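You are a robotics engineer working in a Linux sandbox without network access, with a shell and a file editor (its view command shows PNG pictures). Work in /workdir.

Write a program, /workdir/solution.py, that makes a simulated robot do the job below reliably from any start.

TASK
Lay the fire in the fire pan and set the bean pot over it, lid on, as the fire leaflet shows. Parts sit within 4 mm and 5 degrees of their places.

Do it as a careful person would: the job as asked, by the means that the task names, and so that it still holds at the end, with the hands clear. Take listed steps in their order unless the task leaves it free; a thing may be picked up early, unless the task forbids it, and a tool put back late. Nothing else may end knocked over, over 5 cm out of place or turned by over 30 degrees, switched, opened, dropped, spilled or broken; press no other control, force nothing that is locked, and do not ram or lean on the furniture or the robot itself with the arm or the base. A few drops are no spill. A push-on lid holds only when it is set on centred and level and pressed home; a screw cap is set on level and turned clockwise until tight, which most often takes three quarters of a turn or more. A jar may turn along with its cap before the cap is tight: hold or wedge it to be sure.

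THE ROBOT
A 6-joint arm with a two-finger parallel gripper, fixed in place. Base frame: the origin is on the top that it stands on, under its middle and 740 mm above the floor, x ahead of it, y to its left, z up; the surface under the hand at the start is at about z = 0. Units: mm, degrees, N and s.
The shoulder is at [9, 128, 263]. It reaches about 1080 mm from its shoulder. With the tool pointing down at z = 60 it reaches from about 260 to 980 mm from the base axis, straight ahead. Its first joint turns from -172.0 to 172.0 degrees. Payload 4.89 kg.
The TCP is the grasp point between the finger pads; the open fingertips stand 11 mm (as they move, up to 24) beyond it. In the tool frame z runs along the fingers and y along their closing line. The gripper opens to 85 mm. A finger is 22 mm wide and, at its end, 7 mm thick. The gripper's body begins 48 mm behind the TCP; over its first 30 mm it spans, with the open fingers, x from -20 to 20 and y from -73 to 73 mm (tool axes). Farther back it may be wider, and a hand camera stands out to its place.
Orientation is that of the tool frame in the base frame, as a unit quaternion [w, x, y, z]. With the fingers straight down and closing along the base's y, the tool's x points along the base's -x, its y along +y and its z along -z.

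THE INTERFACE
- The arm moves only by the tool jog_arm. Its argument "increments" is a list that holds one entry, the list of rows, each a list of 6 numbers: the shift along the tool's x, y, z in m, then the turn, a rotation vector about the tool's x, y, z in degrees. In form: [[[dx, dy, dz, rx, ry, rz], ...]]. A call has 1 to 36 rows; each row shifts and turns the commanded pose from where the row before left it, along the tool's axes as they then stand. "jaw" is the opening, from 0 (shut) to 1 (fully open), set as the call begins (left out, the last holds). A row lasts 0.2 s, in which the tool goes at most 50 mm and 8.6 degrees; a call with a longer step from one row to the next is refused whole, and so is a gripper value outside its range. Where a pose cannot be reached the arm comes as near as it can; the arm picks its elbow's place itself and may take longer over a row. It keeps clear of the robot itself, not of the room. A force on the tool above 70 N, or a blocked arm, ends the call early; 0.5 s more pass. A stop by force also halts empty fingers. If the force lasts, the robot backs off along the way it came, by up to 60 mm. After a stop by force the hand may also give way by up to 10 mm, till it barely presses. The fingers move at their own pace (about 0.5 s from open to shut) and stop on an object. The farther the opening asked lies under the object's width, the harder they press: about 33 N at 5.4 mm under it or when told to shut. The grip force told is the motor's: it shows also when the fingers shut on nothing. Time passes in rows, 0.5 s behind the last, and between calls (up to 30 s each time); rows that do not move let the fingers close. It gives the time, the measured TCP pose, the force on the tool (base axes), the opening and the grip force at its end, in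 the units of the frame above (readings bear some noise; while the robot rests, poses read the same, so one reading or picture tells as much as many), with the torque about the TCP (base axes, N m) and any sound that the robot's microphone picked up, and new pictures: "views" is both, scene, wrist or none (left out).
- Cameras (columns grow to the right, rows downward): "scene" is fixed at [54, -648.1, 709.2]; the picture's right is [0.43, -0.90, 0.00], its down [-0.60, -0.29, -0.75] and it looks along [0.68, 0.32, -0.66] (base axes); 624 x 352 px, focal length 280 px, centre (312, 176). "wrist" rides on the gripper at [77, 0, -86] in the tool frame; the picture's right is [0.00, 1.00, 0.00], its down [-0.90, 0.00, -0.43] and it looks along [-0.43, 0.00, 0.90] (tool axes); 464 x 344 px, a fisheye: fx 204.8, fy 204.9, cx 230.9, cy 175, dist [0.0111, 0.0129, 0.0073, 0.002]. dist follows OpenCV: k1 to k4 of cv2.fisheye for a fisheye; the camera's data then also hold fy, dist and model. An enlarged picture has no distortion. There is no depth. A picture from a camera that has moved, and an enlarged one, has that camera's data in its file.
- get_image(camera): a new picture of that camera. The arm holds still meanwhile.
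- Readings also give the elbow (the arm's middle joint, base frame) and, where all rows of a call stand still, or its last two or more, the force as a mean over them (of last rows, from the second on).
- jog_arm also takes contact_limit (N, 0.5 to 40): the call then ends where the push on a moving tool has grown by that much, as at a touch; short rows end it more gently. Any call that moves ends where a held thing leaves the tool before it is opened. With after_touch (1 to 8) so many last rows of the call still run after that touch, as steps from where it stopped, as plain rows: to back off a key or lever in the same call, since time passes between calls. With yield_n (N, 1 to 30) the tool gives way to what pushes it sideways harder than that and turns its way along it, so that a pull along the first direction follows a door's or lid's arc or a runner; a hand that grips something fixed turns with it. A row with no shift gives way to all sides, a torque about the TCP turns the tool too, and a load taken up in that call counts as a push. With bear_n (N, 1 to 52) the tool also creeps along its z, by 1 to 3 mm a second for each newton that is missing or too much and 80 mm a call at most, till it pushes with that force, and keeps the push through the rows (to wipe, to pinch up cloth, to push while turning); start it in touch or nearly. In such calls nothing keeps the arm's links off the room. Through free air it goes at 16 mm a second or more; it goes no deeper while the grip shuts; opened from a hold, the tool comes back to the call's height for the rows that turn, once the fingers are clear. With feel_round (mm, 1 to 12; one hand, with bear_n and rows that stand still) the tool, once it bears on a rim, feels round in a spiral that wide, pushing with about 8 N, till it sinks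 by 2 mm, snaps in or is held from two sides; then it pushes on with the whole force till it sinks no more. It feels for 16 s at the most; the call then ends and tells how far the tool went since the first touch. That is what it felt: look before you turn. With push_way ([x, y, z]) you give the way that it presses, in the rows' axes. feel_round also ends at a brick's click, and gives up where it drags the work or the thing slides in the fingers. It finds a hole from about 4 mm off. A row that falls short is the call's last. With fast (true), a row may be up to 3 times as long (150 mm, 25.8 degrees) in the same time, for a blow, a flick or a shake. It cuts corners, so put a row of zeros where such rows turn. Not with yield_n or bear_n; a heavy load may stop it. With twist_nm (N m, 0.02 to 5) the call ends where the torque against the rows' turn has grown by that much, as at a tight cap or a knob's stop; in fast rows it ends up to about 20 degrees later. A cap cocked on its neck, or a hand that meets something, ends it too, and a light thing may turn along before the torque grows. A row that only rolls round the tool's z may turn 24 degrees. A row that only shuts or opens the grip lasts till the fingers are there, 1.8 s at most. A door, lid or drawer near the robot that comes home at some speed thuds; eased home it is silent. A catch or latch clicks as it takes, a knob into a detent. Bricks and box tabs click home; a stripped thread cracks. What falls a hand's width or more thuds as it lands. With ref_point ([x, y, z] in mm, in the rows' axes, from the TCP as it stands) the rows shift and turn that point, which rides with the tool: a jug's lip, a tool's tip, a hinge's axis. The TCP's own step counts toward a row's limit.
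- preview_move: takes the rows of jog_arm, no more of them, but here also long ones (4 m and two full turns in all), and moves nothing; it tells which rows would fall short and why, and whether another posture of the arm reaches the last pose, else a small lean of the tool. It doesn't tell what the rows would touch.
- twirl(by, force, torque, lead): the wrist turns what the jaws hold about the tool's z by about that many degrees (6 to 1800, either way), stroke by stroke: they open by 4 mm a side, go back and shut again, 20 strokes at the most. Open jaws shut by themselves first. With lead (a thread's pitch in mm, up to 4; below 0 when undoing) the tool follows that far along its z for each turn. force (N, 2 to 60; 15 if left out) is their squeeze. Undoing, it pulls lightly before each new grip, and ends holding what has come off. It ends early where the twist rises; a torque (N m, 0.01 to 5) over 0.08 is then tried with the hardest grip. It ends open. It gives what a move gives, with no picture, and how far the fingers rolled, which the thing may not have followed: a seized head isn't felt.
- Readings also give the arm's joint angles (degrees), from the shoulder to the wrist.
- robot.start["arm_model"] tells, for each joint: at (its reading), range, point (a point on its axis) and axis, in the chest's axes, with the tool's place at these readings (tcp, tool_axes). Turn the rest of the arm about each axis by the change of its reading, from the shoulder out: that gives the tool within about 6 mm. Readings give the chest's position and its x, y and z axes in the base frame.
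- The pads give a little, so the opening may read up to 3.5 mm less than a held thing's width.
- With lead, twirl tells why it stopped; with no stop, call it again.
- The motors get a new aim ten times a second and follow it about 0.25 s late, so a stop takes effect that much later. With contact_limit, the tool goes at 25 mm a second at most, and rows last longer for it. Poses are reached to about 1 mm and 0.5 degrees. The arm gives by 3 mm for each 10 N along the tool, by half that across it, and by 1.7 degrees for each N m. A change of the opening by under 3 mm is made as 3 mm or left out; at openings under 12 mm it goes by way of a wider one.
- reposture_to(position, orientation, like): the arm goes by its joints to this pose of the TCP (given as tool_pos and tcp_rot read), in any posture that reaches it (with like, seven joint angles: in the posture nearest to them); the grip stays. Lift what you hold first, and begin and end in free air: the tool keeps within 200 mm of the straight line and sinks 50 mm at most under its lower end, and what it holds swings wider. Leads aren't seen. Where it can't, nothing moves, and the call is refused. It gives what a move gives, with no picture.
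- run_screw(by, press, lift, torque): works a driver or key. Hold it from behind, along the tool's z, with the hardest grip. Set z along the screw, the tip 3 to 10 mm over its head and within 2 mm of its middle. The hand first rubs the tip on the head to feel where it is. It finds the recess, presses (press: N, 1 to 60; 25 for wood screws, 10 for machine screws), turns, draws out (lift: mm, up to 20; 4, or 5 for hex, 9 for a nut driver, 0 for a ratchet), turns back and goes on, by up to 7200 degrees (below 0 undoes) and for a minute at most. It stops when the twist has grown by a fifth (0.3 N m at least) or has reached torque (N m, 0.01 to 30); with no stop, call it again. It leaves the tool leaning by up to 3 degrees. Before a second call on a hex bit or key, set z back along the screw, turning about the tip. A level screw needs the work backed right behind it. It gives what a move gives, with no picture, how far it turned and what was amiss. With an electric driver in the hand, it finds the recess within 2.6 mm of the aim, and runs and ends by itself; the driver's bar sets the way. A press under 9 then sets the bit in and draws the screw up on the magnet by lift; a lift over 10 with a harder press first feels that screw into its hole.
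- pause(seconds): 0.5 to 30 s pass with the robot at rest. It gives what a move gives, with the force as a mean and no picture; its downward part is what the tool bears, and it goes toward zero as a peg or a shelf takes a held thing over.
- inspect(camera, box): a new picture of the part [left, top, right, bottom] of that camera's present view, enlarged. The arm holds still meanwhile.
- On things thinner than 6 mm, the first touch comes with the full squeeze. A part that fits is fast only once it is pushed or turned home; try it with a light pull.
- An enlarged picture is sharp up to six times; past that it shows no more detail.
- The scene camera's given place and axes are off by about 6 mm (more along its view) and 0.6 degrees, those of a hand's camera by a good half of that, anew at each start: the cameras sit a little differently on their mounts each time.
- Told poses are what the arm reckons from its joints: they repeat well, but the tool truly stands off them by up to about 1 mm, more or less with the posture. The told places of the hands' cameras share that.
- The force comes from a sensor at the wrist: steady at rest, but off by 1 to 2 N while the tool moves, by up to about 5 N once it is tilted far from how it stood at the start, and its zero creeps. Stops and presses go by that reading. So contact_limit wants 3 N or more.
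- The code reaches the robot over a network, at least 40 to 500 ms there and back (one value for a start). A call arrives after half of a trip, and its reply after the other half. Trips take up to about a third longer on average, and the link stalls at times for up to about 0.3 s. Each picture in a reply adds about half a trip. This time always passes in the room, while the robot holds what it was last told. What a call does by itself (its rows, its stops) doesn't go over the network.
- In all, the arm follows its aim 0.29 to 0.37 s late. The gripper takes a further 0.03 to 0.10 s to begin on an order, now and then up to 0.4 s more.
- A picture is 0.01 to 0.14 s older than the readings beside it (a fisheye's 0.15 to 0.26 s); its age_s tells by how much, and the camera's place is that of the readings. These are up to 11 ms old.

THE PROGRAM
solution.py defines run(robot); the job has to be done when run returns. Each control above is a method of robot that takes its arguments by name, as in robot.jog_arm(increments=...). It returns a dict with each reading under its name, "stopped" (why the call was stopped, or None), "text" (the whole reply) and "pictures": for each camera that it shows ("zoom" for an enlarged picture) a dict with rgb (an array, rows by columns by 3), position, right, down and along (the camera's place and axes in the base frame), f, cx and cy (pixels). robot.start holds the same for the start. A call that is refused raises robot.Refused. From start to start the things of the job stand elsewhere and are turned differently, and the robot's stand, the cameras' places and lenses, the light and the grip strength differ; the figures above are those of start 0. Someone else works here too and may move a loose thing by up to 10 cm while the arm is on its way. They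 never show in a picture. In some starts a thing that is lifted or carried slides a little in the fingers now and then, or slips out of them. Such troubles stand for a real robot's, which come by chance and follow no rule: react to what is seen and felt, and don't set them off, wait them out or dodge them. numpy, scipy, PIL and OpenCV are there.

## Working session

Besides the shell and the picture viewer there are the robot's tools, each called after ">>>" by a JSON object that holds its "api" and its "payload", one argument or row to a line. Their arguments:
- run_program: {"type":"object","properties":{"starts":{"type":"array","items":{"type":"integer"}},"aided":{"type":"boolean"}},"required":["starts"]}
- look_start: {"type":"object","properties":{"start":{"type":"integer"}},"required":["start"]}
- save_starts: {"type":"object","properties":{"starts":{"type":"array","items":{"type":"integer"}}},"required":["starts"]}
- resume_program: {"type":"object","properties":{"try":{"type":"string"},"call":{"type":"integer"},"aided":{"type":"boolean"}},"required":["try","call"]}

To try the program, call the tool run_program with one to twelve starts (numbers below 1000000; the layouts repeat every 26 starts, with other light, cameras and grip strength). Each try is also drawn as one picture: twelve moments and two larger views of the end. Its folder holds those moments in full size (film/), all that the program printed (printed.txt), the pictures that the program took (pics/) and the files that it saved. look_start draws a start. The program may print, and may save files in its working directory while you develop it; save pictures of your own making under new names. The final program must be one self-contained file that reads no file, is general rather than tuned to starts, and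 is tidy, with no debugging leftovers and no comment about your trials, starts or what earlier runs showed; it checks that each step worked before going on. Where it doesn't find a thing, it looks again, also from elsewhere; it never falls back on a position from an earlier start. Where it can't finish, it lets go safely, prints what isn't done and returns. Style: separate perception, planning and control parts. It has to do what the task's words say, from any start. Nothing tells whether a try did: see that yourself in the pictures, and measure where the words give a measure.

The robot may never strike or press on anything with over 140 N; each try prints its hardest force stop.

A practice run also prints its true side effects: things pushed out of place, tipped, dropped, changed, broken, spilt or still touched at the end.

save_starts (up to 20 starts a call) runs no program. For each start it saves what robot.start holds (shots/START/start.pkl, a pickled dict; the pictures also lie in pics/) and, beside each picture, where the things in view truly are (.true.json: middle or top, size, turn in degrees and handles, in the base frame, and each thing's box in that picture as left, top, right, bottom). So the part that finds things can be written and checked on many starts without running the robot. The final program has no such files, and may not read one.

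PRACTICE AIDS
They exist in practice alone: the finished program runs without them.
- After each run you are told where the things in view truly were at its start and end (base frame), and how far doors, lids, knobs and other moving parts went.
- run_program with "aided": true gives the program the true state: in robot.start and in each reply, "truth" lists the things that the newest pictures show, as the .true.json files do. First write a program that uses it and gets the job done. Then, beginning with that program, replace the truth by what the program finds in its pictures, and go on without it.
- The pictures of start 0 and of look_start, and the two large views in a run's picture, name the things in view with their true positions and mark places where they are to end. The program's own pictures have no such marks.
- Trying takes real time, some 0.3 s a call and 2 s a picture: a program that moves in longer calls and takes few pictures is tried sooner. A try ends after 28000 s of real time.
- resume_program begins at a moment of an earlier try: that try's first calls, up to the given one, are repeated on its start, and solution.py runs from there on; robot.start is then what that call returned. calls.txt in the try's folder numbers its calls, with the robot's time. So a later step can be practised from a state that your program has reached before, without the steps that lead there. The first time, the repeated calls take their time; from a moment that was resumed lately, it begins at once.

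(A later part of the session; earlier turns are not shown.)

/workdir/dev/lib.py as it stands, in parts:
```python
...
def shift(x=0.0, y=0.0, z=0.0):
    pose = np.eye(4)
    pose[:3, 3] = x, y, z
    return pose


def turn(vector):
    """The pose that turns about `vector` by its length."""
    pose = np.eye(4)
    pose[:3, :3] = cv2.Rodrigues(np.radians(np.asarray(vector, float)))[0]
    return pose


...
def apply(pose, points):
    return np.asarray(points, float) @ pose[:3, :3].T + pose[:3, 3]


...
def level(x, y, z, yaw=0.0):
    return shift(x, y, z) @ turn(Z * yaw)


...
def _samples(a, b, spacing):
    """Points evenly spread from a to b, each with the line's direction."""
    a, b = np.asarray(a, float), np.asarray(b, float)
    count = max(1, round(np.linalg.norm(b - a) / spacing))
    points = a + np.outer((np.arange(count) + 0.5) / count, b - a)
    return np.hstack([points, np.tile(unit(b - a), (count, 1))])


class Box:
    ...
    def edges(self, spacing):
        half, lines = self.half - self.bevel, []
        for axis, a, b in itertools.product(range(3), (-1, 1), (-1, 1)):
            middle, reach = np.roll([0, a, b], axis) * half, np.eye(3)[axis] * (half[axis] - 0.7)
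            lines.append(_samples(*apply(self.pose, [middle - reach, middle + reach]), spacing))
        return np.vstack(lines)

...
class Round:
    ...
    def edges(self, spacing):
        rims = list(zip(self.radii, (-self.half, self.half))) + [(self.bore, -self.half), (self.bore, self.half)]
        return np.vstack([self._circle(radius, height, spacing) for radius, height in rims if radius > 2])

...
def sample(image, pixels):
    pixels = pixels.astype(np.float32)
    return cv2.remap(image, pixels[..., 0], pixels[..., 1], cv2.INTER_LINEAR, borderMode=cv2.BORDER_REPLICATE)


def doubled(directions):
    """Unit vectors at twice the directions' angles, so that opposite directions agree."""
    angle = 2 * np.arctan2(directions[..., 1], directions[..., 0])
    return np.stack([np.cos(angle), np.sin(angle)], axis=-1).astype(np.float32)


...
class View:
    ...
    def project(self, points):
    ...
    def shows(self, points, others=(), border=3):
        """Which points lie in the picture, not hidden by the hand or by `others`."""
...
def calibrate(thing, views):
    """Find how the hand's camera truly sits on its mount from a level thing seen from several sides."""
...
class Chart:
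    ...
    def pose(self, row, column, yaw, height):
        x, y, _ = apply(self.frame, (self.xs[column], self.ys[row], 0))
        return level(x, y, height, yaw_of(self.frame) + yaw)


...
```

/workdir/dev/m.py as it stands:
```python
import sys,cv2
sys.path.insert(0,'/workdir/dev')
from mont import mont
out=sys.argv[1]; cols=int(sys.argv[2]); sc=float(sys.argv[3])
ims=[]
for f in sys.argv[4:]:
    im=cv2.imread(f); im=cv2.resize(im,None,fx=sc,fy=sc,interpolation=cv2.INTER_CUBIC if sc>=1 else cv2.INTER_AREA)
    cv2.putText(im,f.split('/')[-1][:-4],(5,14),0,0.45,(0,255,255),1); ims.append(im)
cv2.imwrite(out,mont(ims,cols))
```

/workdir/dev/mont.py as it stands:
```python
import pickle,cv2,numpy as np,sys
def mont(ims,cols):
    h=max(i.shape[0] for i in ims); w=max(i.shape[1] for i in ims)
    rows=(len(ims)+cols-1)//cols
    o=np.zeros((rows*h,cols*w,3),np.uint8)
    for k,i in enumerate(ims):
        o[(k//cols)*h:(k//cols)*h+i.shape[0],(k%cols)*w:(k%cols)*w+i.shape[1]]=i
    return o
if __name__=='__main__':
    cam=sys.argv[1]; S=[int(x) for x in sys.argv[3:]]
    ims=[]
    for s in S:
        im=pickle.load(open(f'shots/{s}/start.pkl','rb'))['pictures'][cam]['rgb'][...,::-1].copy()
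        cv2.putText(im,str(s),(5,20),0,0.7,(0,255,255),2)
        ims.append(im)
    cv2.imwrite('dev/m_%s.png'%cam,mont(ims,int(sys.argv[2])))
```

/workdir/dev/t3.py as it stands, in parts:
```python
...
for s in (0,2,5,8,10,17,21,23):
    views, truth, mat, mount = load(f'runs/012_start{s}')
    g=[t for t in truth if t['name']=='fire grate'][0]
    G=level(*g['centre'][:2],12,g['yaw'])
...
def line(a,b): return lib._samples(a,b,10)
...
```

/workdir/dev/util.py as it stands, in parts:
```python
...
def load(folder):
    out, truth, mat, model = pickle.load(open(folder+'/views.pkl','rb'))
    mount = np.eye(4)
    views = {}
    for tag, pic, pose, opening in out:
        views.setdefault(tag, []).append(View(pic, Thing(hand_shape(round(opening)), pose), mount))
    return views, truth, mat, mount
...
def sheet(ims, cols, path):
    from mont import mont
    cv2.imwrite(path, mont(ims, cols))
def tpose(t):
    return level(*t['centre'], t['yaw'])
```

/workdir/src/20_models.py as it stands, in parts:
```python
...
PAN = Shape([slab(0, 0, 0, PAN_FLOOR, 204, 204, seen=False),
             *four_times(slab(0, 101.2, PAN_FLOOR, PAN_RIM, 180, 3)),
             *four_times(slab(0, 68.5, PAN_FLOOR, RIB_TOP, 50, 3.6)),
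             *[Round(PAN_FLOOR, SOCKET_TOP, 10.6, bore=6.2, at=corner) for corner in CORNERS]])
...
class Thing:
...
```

View /workdir/dev/a.png

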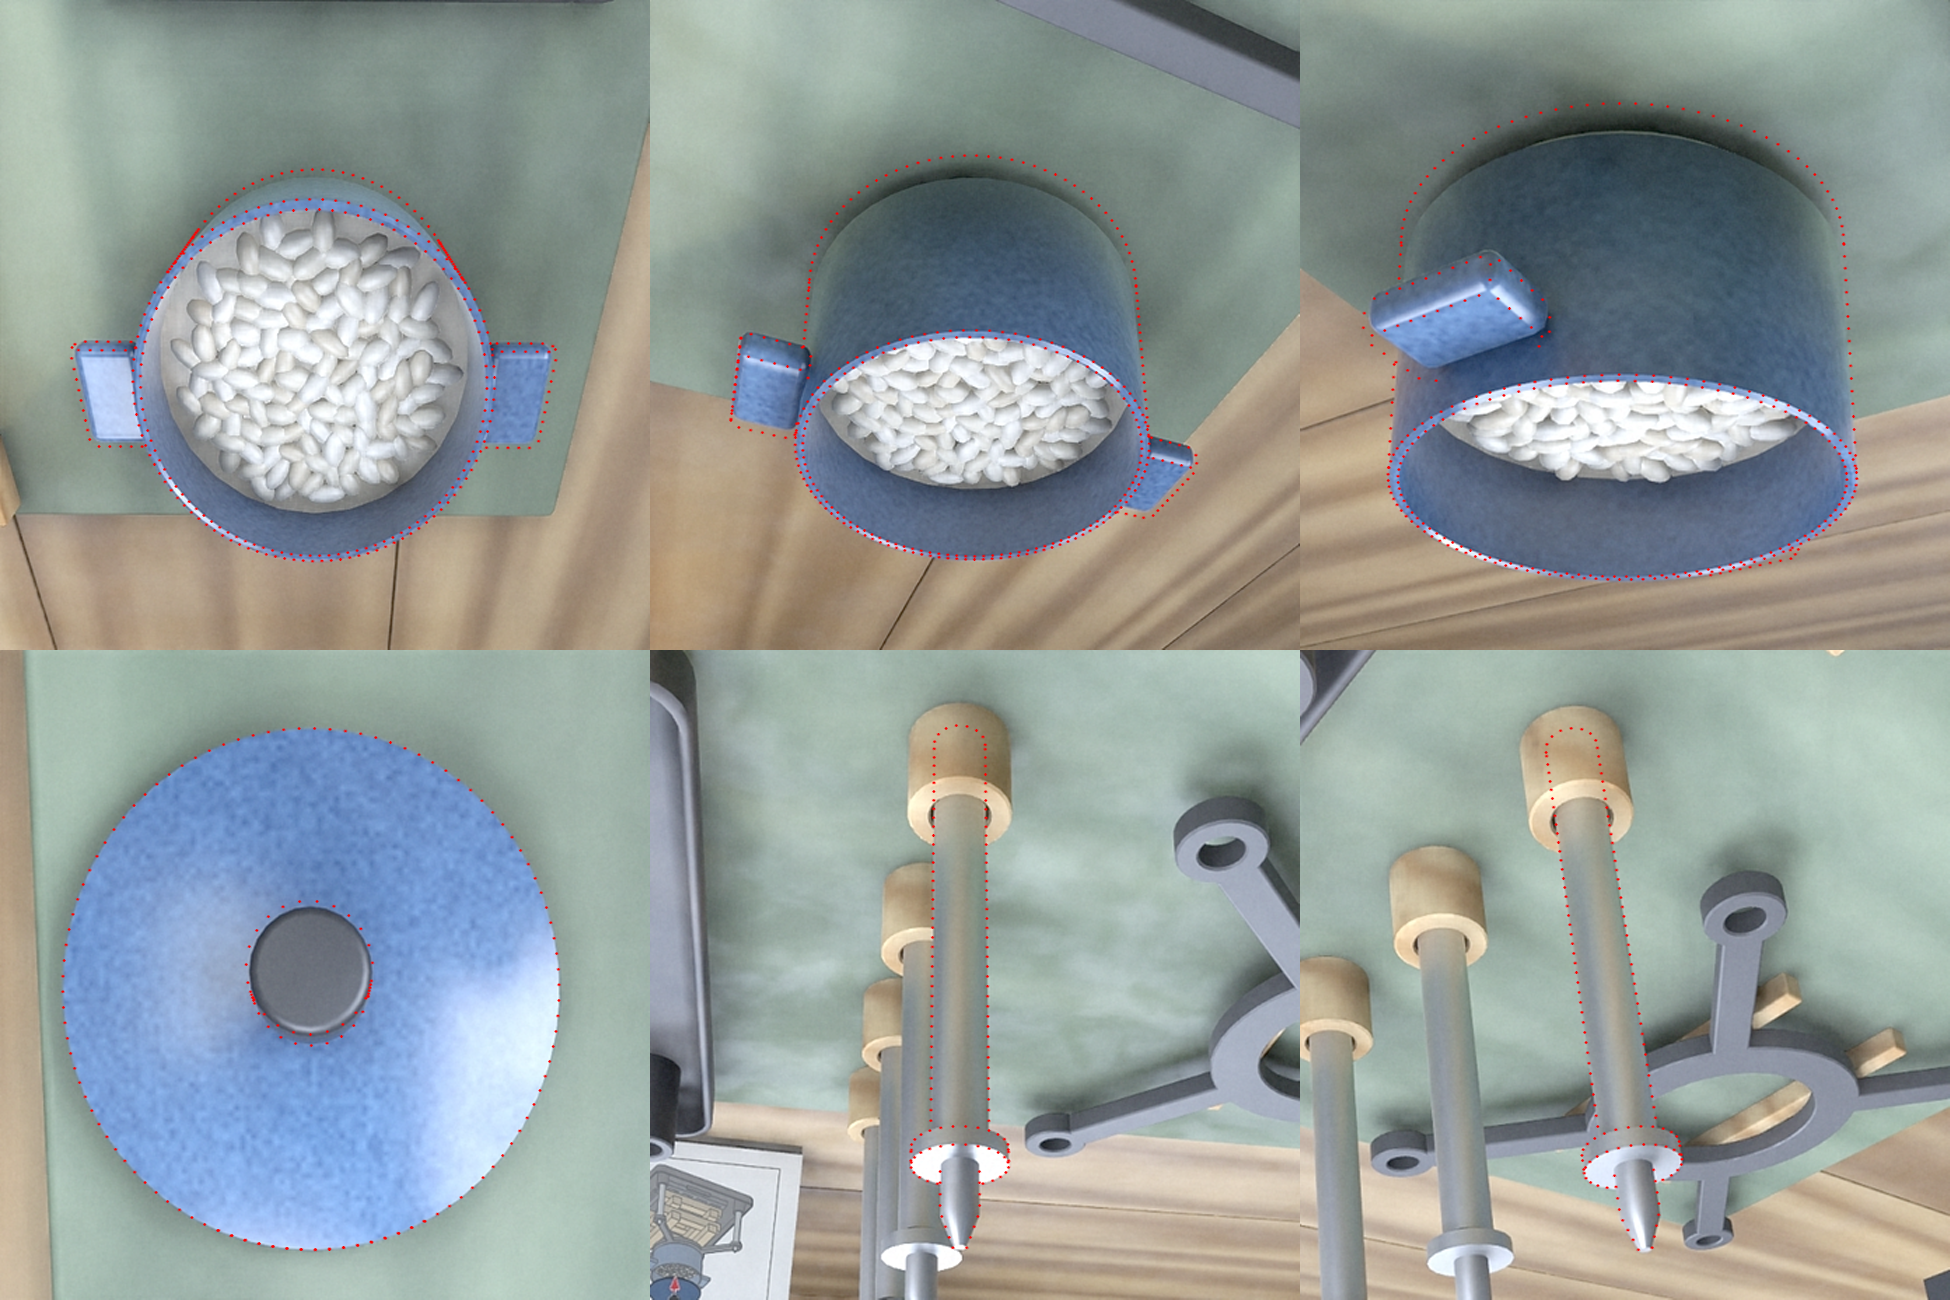

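```bash
cd /workdir; cat > dev/t5.py <<'EOF'
from util import *
ims=[];pl=[]
for s in (0,2,5,8,10,17,21,23):
    views, truth, mat, mount = load(f'runs/012_start{s}')
    g=[t for t in truth if t['name']=='fire grate'][0]
    G=level(*g['centre'][:2],12,g['yaw'])
    pan=Thing(PAN,G@shift(-205,-30,0))
    calibrate(pan,views['pan'])
    st=pickle.load(open(f'shots/{s}/start.pkl','rb'))
    V=views['survey']+views['pan']
    F=pan.pose@shift(0,110+52,-12)@turn(X*60)
    x,y=np.meshgrid(np.arange(-300,400,1.5),np.arange(340,-30,-1.5))
    P=apply(F,np.c_[x.ravel(),y.ravel(),0*x.ravel()])
    acc=np.zeros((*x.shape,3),np.uint8)
    for v in [views['pan'][2],views['survey'][0],views['survey'][3],views['survey'][1],views['survey'][2]]:
        k=v.shows(P).reshape(x.shape); acc[k]=sample(v.picture['rgb'],v.project(P).reshape(*x.shape,2))[k]
    acc=acc[...,::-1].copy(); cv2.line(acc,(200,0),(200,20),(0,0,255)); cv2.putText(acc,str(s),(5,20),0,.6,(0,255,255),2); ims.append(acc)
    if s in (0,5,21,2):
        v=views['survey'][0]
        x,y=np.meshgrid(np.arange(-50,300,1.),np.arange(250,-300,-1.))
        P=np.c_[x.ravel(),y.ravel(),0*x.ravel()+90]
        im=sample(v.picture['rgb'],v.project(P).reshape(*x.shape,2))[...,::-1].copy(); im[~v.shows(P).reshape(x.shape)]=0
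        im=(255*(im/255.)**.6).astype(np.uint8)
        for a in range(-50,300,50): cv2.line(im,(a+50,0),(a+50,550),(0,255,255) if a else (0,0,255))
        for a in range(-300,250,50): cv2.line(im,(0,250-a),(350,250-a),(0,255,255) if a else (0,0,255))
        pl.append(im); print(s,v.eye)
sheet(ims,3,'dev/a.png'); sheet(pl,4,'dev/b.png')
EOF
python dev/t5.py
```

```text
0 [277.03  32.03 408.39]
2 [ 274.49 -254.37  410.51]
5 [ 211.85 -166.78  415.47]
21 [280.66   5.24 404.25]
```

View /workdir/dev/a.png

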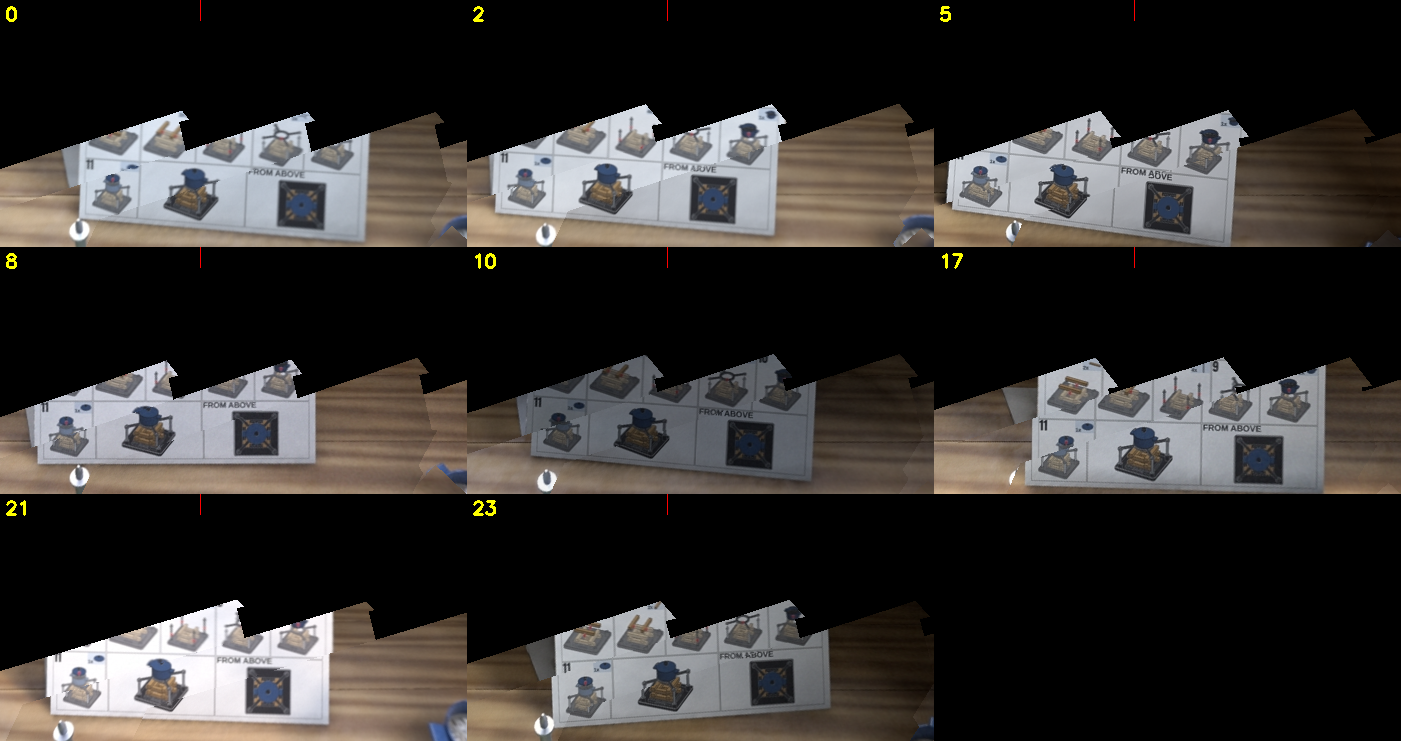

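View /workdir/dev/b.png

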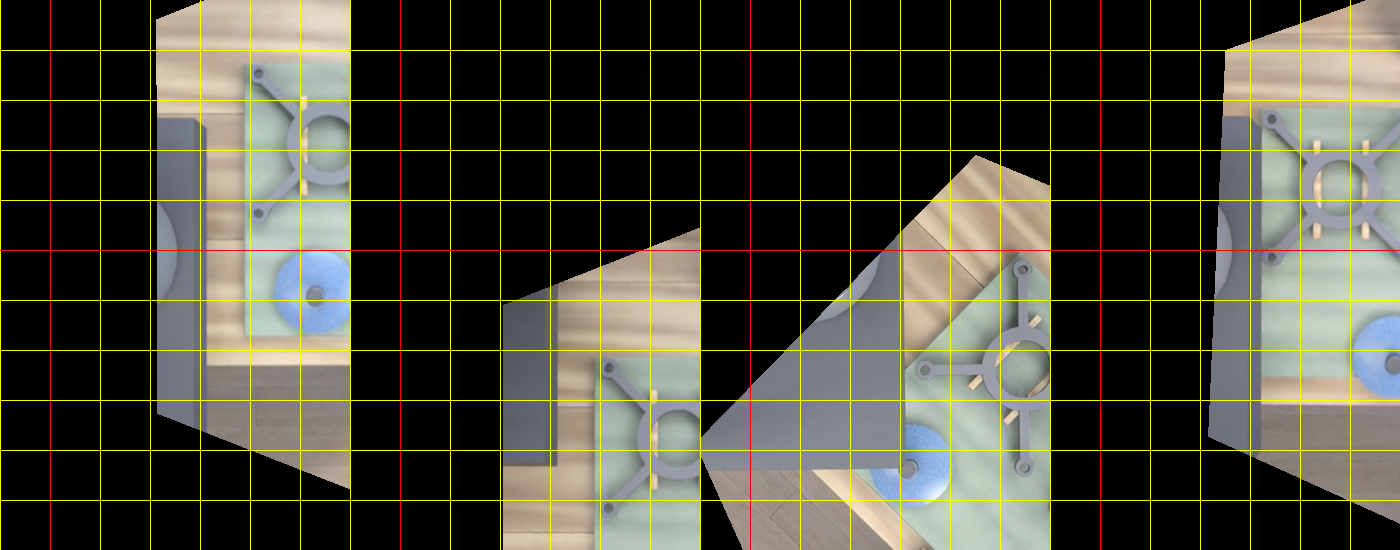

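```bash
cd /workdir; cat > dev/t6.py <<'EOF'
from util import *
data=[]
for f,s in [(f'runs/012_start{s}',s) for s in (0,2,5,8,10,17,21,23)]+[('runs/011_start3',3),('runs/011_start5',5)]:
    views, truth, mat, mount = load(f)
    g=[t for t in truth if t['name']=='fire grate'][0]
    G=level(*g['centre'][:2],12,g['yaw'])
    pan=Thing(PAN,G@shift(-205,-30,0))
    calibrate(pan,views['pan'])
    data.append(views['survey'][0])
def score(lines):
    tot=[]
    for v in data:
        p=lines[:,:3]; px=v.project(p); al=v.project(p+lines[:,3:])-px
        k=v.shows(p)
        if k.sum()>3: tot.append((sample(v.edges(2.0),px[k][None])[0]*doubled(al[k])).sum()/k.sum())
    return np.sum(tot)/len(data)
def scan(name,make,rs,zs):
    M=np.array([[score(make(r,z)) for r in rs] for z in zs])
    pk=(M==ndimage.maximum_filter(M,7))
    print(name,[(float(rs[j]),float(zs[i]),round(float(M[i,j]),2)) for i,j in sorted(zip(*np.where(pk)),key=lambda ij:-M[ij])[:5]])
line=lambda a,b: lib._samples(a,b,8)
scan('front',lambda r,z:line((r,-210,z),(r,110,z)),np.arange(120,180,1.),np.arange(0,200,3.))
scan('right',lambda r,z:line((60,r,z),(145,r,z)),np.arange(-250,-180,1.),np.arange(0,200,3.))
scan('left',lambda r,z:line((100,r,z),(145,r,z)),np.arange(100,170,1.),np.arange(0,200,3.))
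EOF
python dev/t6.py; python dev/m.py dev/a.png 2 1.5 shots/5/pics/000_scene.png shots/8/pics/000_scene.png shots/21/pics/000_scene.png shots/2/pics/000_scene.png
```

```text
front [(149.0, 66.0, 0.78), (160.0, 129.0, 0.56), (150.0, 102.0, 0.55), (173.0, 3.0, 0.29), (164.0, 171.0, 0.27)]
right [(-217.0, 102.0, 0.5), (-213.0, 129.0, 0.31), (-229.0, 0.0, 0.19), (-250.0, 54.0, 0.14), (-234.0, 78.0, 0.14)]
left [(157.0, 33.0, 0.57), (131.0, 99.0, 0.48), (138.0, 81.0, 0.46), (169.0, 66.0, 0.25), (162.0, 81.0, 0.25)]
```

View /workdir/dev/a.png

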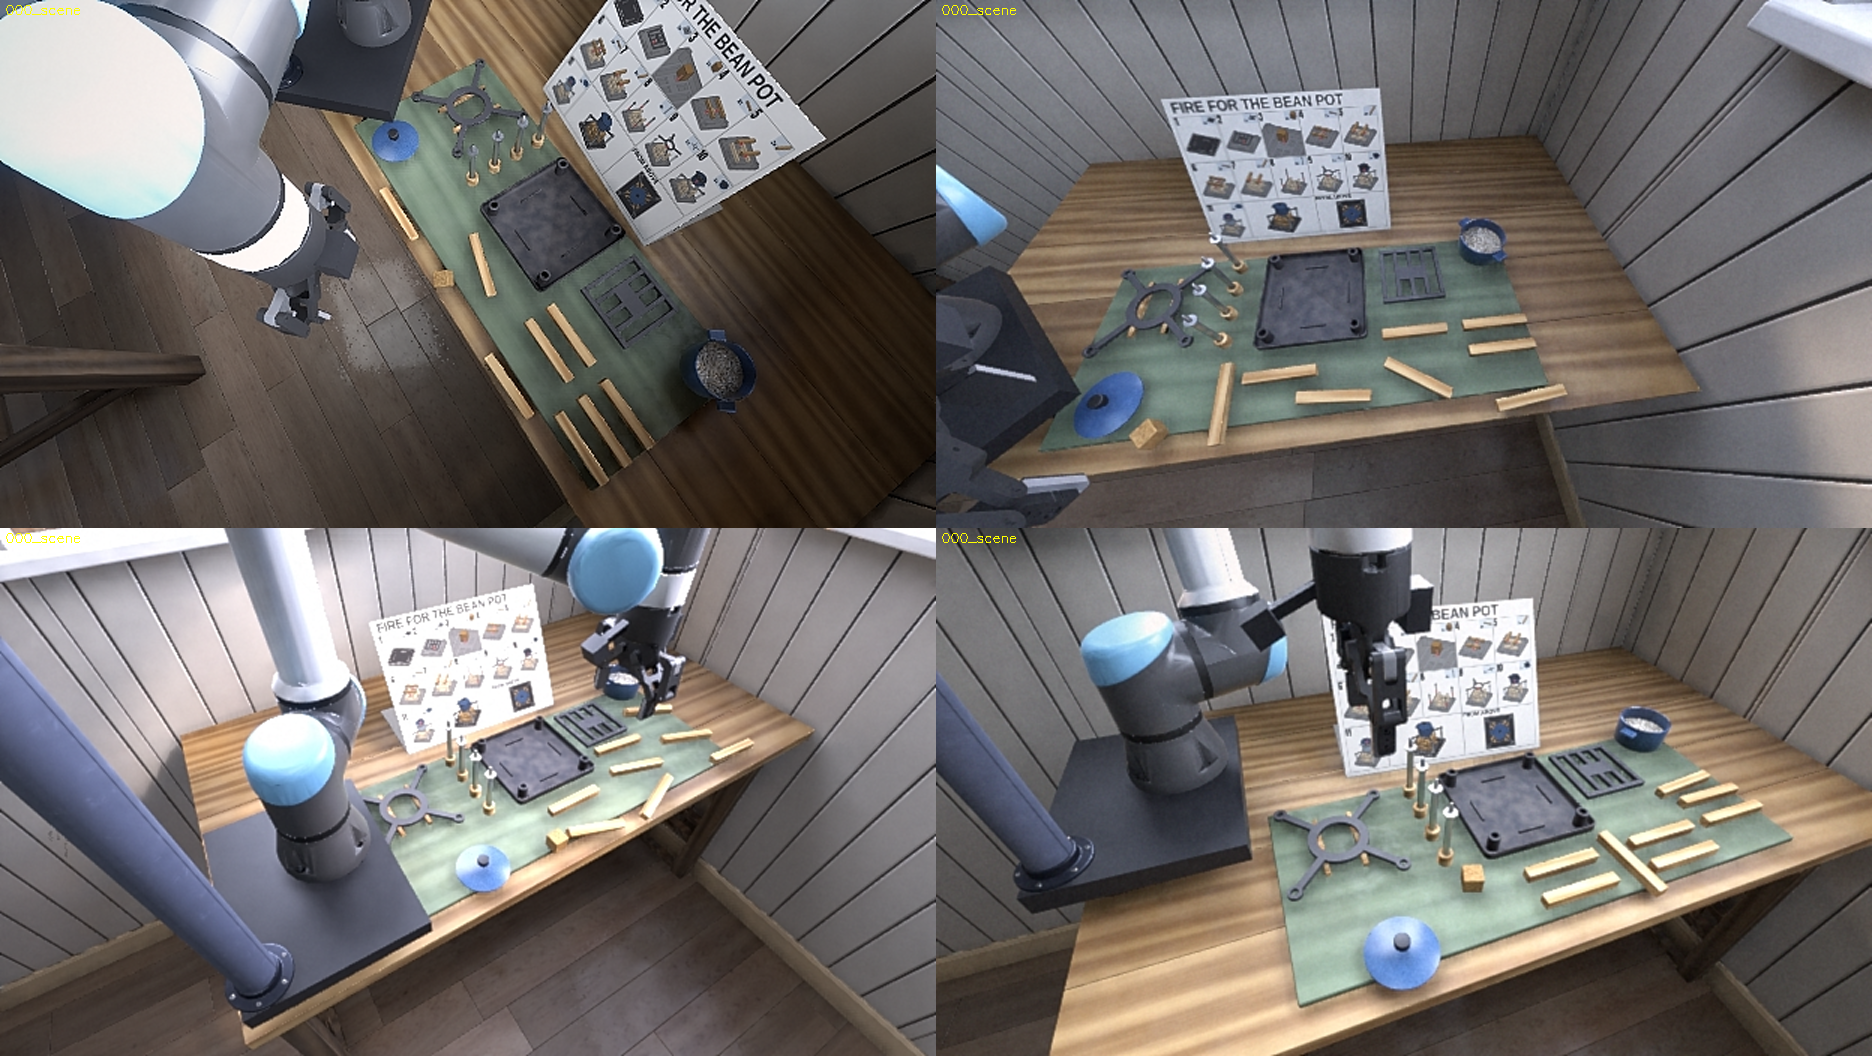

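```bash
cd /workdir; cat > dev/t7.py <<'EOF'
from util import *
for s in (0,2,5,8,10,17,21,23):
    views, truth, mat, mount = load(f'runs/012_start{s}')
    g=[t for t in truth if t['name']=='fire grate'][0]
    G=level(*g['centre'][:2],12,g['yaw'])
    pan=Thing(PAN,G@shift(-205,-30,0))
    calibrate(pan,views['pan'])
    V=views['survey']
    def col(P):
        P=np.array(P,float)
        v=min([v for v in V if v.shows(P).all()] or V,key=lambda v:np.linalg.norm(v.eye-P.mean(0)))
        return np.median(sample(v.tone,v.project(P)[None])[0],0)
    out={}
    L=[(x,0,9) for x in range(-50,51,10)]
    st=np.array([col(apply(tpose(t),L)) for t in truth if t['name']=='kindling stick'])
    out['stickmin']=st.min(0); out['stickmax']=st.max(0)
    t=[t for t in truth if t['name']=='fire starter'][0]; out['starter']=col(apply(tpose(t),[(x,y,15) for x in (-8,0,8) for y in (-8,0,8)]))
    t=[t for t in truth if t['name']=='blue bean pot'][0]; out['handle']=col(apply(tpose(t),[(x,y,22) for x in (-8,0,8) for y in (-58,58)])); out['beans']=col(apply(tpose(t),[(x,y,8) for x in (-8,0,8) for y in (-8,0,8)]))
    out['lid']=col(apply(G,[(-535+30*np.cos(a),-197+30*np.sin(a),12) for a in range(12)]))
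    out['grate']=col(apply(G,[(x,y,11) for x in (-8,0,8) for y in (-8,0,8)]))
    out['pan']=col(apply(pan.pose,[(x,y,4) for x in (-28,0,28) for y in (-28,0,28)]))
    out['mat']=col(apply(pan.pose,[(x,-110,0) for x in range(-100,100,10)]))
    out['table']=col(apply(pan.pose,[(x,-238,-12) for x in range(-100,100,10)]))
    out['table2']=col(apply(pan.pose,[(440,y,-12) for y in range(-200,100,20)]))
    print(s,' '.join(f'{k}({v[0]:.1f} {v[1]:.2f} {v[2]:.2f})' for k,v in out.items()))
EOF
python dev/t7.py
```

```text
0 stickmin(5.3 0.03 0.17) stickmax(5.6 0.16 0.24) starter(5.4 0.15 0.26) handle(4.9 -0.24 -0.36) beans(5.4 -0.02 -0.01) lid(5.2 -0.30 -0.36) grate(4.9 -0.05 -0.12) pan(4.8 -0.03 -0.10) mat(4.8 -0.12 0.05) table(5.3 0.11 0.18) table2(4.9 0.12 0.15)
2 stickmin(5.3 0.08 0.18) stickmax(5.4 0.16 0.25) starter(5.3 0.17 0.28) handle(4.9 -0.24 -0.34) beans(5.4 0.00 0.00) lid(5.1 -0.13 0.07) grate(4.9 -0.04 -0.11) pan(4.7 -0.02 -0.09) mat(4.7 -0.11 0.06) table(5.1 0.12 0.18) table2(4.9 0.15 0.16)
5 stickmin(4.9 0.11 0.21) stickmax(5.5 0.18 0.27) starter(5.1 0.18 0.30) handle(4.2 -0.16 -0.26) beans(4.5 0.04 0.04) lid(5.1 -0.27 -0.33) grate(4.6 -0.02 -0.08) pan(4.6 -0.01 -0.07) mat(4.6 -0.09 0.07) table(5.1 0.14 0.20) table2(4.1 0.20 0.23)
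8 stickmin(5.2 0.13 0.19) stickmax(5.5 0.19 0.25) starter(5.3 0.19 0.27) handle(4.8 -0.21 -0.37) beans(5.3 0.02 -0.02) lid(5.0 -0.26 -0.37) grate(4.9 -0.02 -0.12) pan(4.7 -0.00 -0.11) mat(4.7 -0.09 0.05) table(5.2 0.14 0.17) table2(4.9 0.16 0.11)
10 stickmin(5.4 0.00 0.06) stickmax(5.6 0.14 0.21) starter(5.3 0.14 0.22) handle(4.8 -0.27 -0.40) beans(5.4 -0.01 -0.04) lid(5.1 -0.19 -0.27) grate(4.9 -0.04 -0.14) pan(4.8 -0.03 -0.14) mat(4.7 -0.11 0.01) table(5.3 0.11 0.15) table2(4.9 0.13 0.14)
17 stickmin(5.3 0.00 0.12) stickmax(5.6 0.20 0.30) starter(5.4 0.18 0.29) handle(4.9 -0.26 -0.34) beans(5.5 0.03 0.04) lid(5.2 -0.13 0.08) grate(4.8 -0.02 -0.09) pan(4.8 0.00 -0.06) mat(4.8 -0.10 0.07) table(5.4 0.15 0.22) table2(5.1 0.17 0.24)
21 stickmin(5.2 0.07 0.18) stickmax(5.5 0.17 0.23) starter(5.4 0.17 0.26) handle(4.9 -0.11 -0.27) beans(5.4 0.01 -0.02) lid(5.2 -0.09 0.08) grate(4.9 -0.02 -0.13) pan(4.8 -0.01 -0.12) mat(5.0 -0.09 0.07) table(5.4 0.15 0.19) table2(4.9 0.16 0.15)
23 stickmin(5.1 0.01 0.16) stickmax(5.6 0.23 0.34) starter(5.4 0.15 0.30) handle(4.6 -0.23 -0.31) beans(5.2 0.07 0.08) lid(5.2 -0.27 -0.31) grate(4.7 0.00 -0.05) pan(4.7 -0.01 -0.07) mat(4.7 -0.10 0.07) table(5.2 0.14 0.21) table2(4.7 0.24 0.32)
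```

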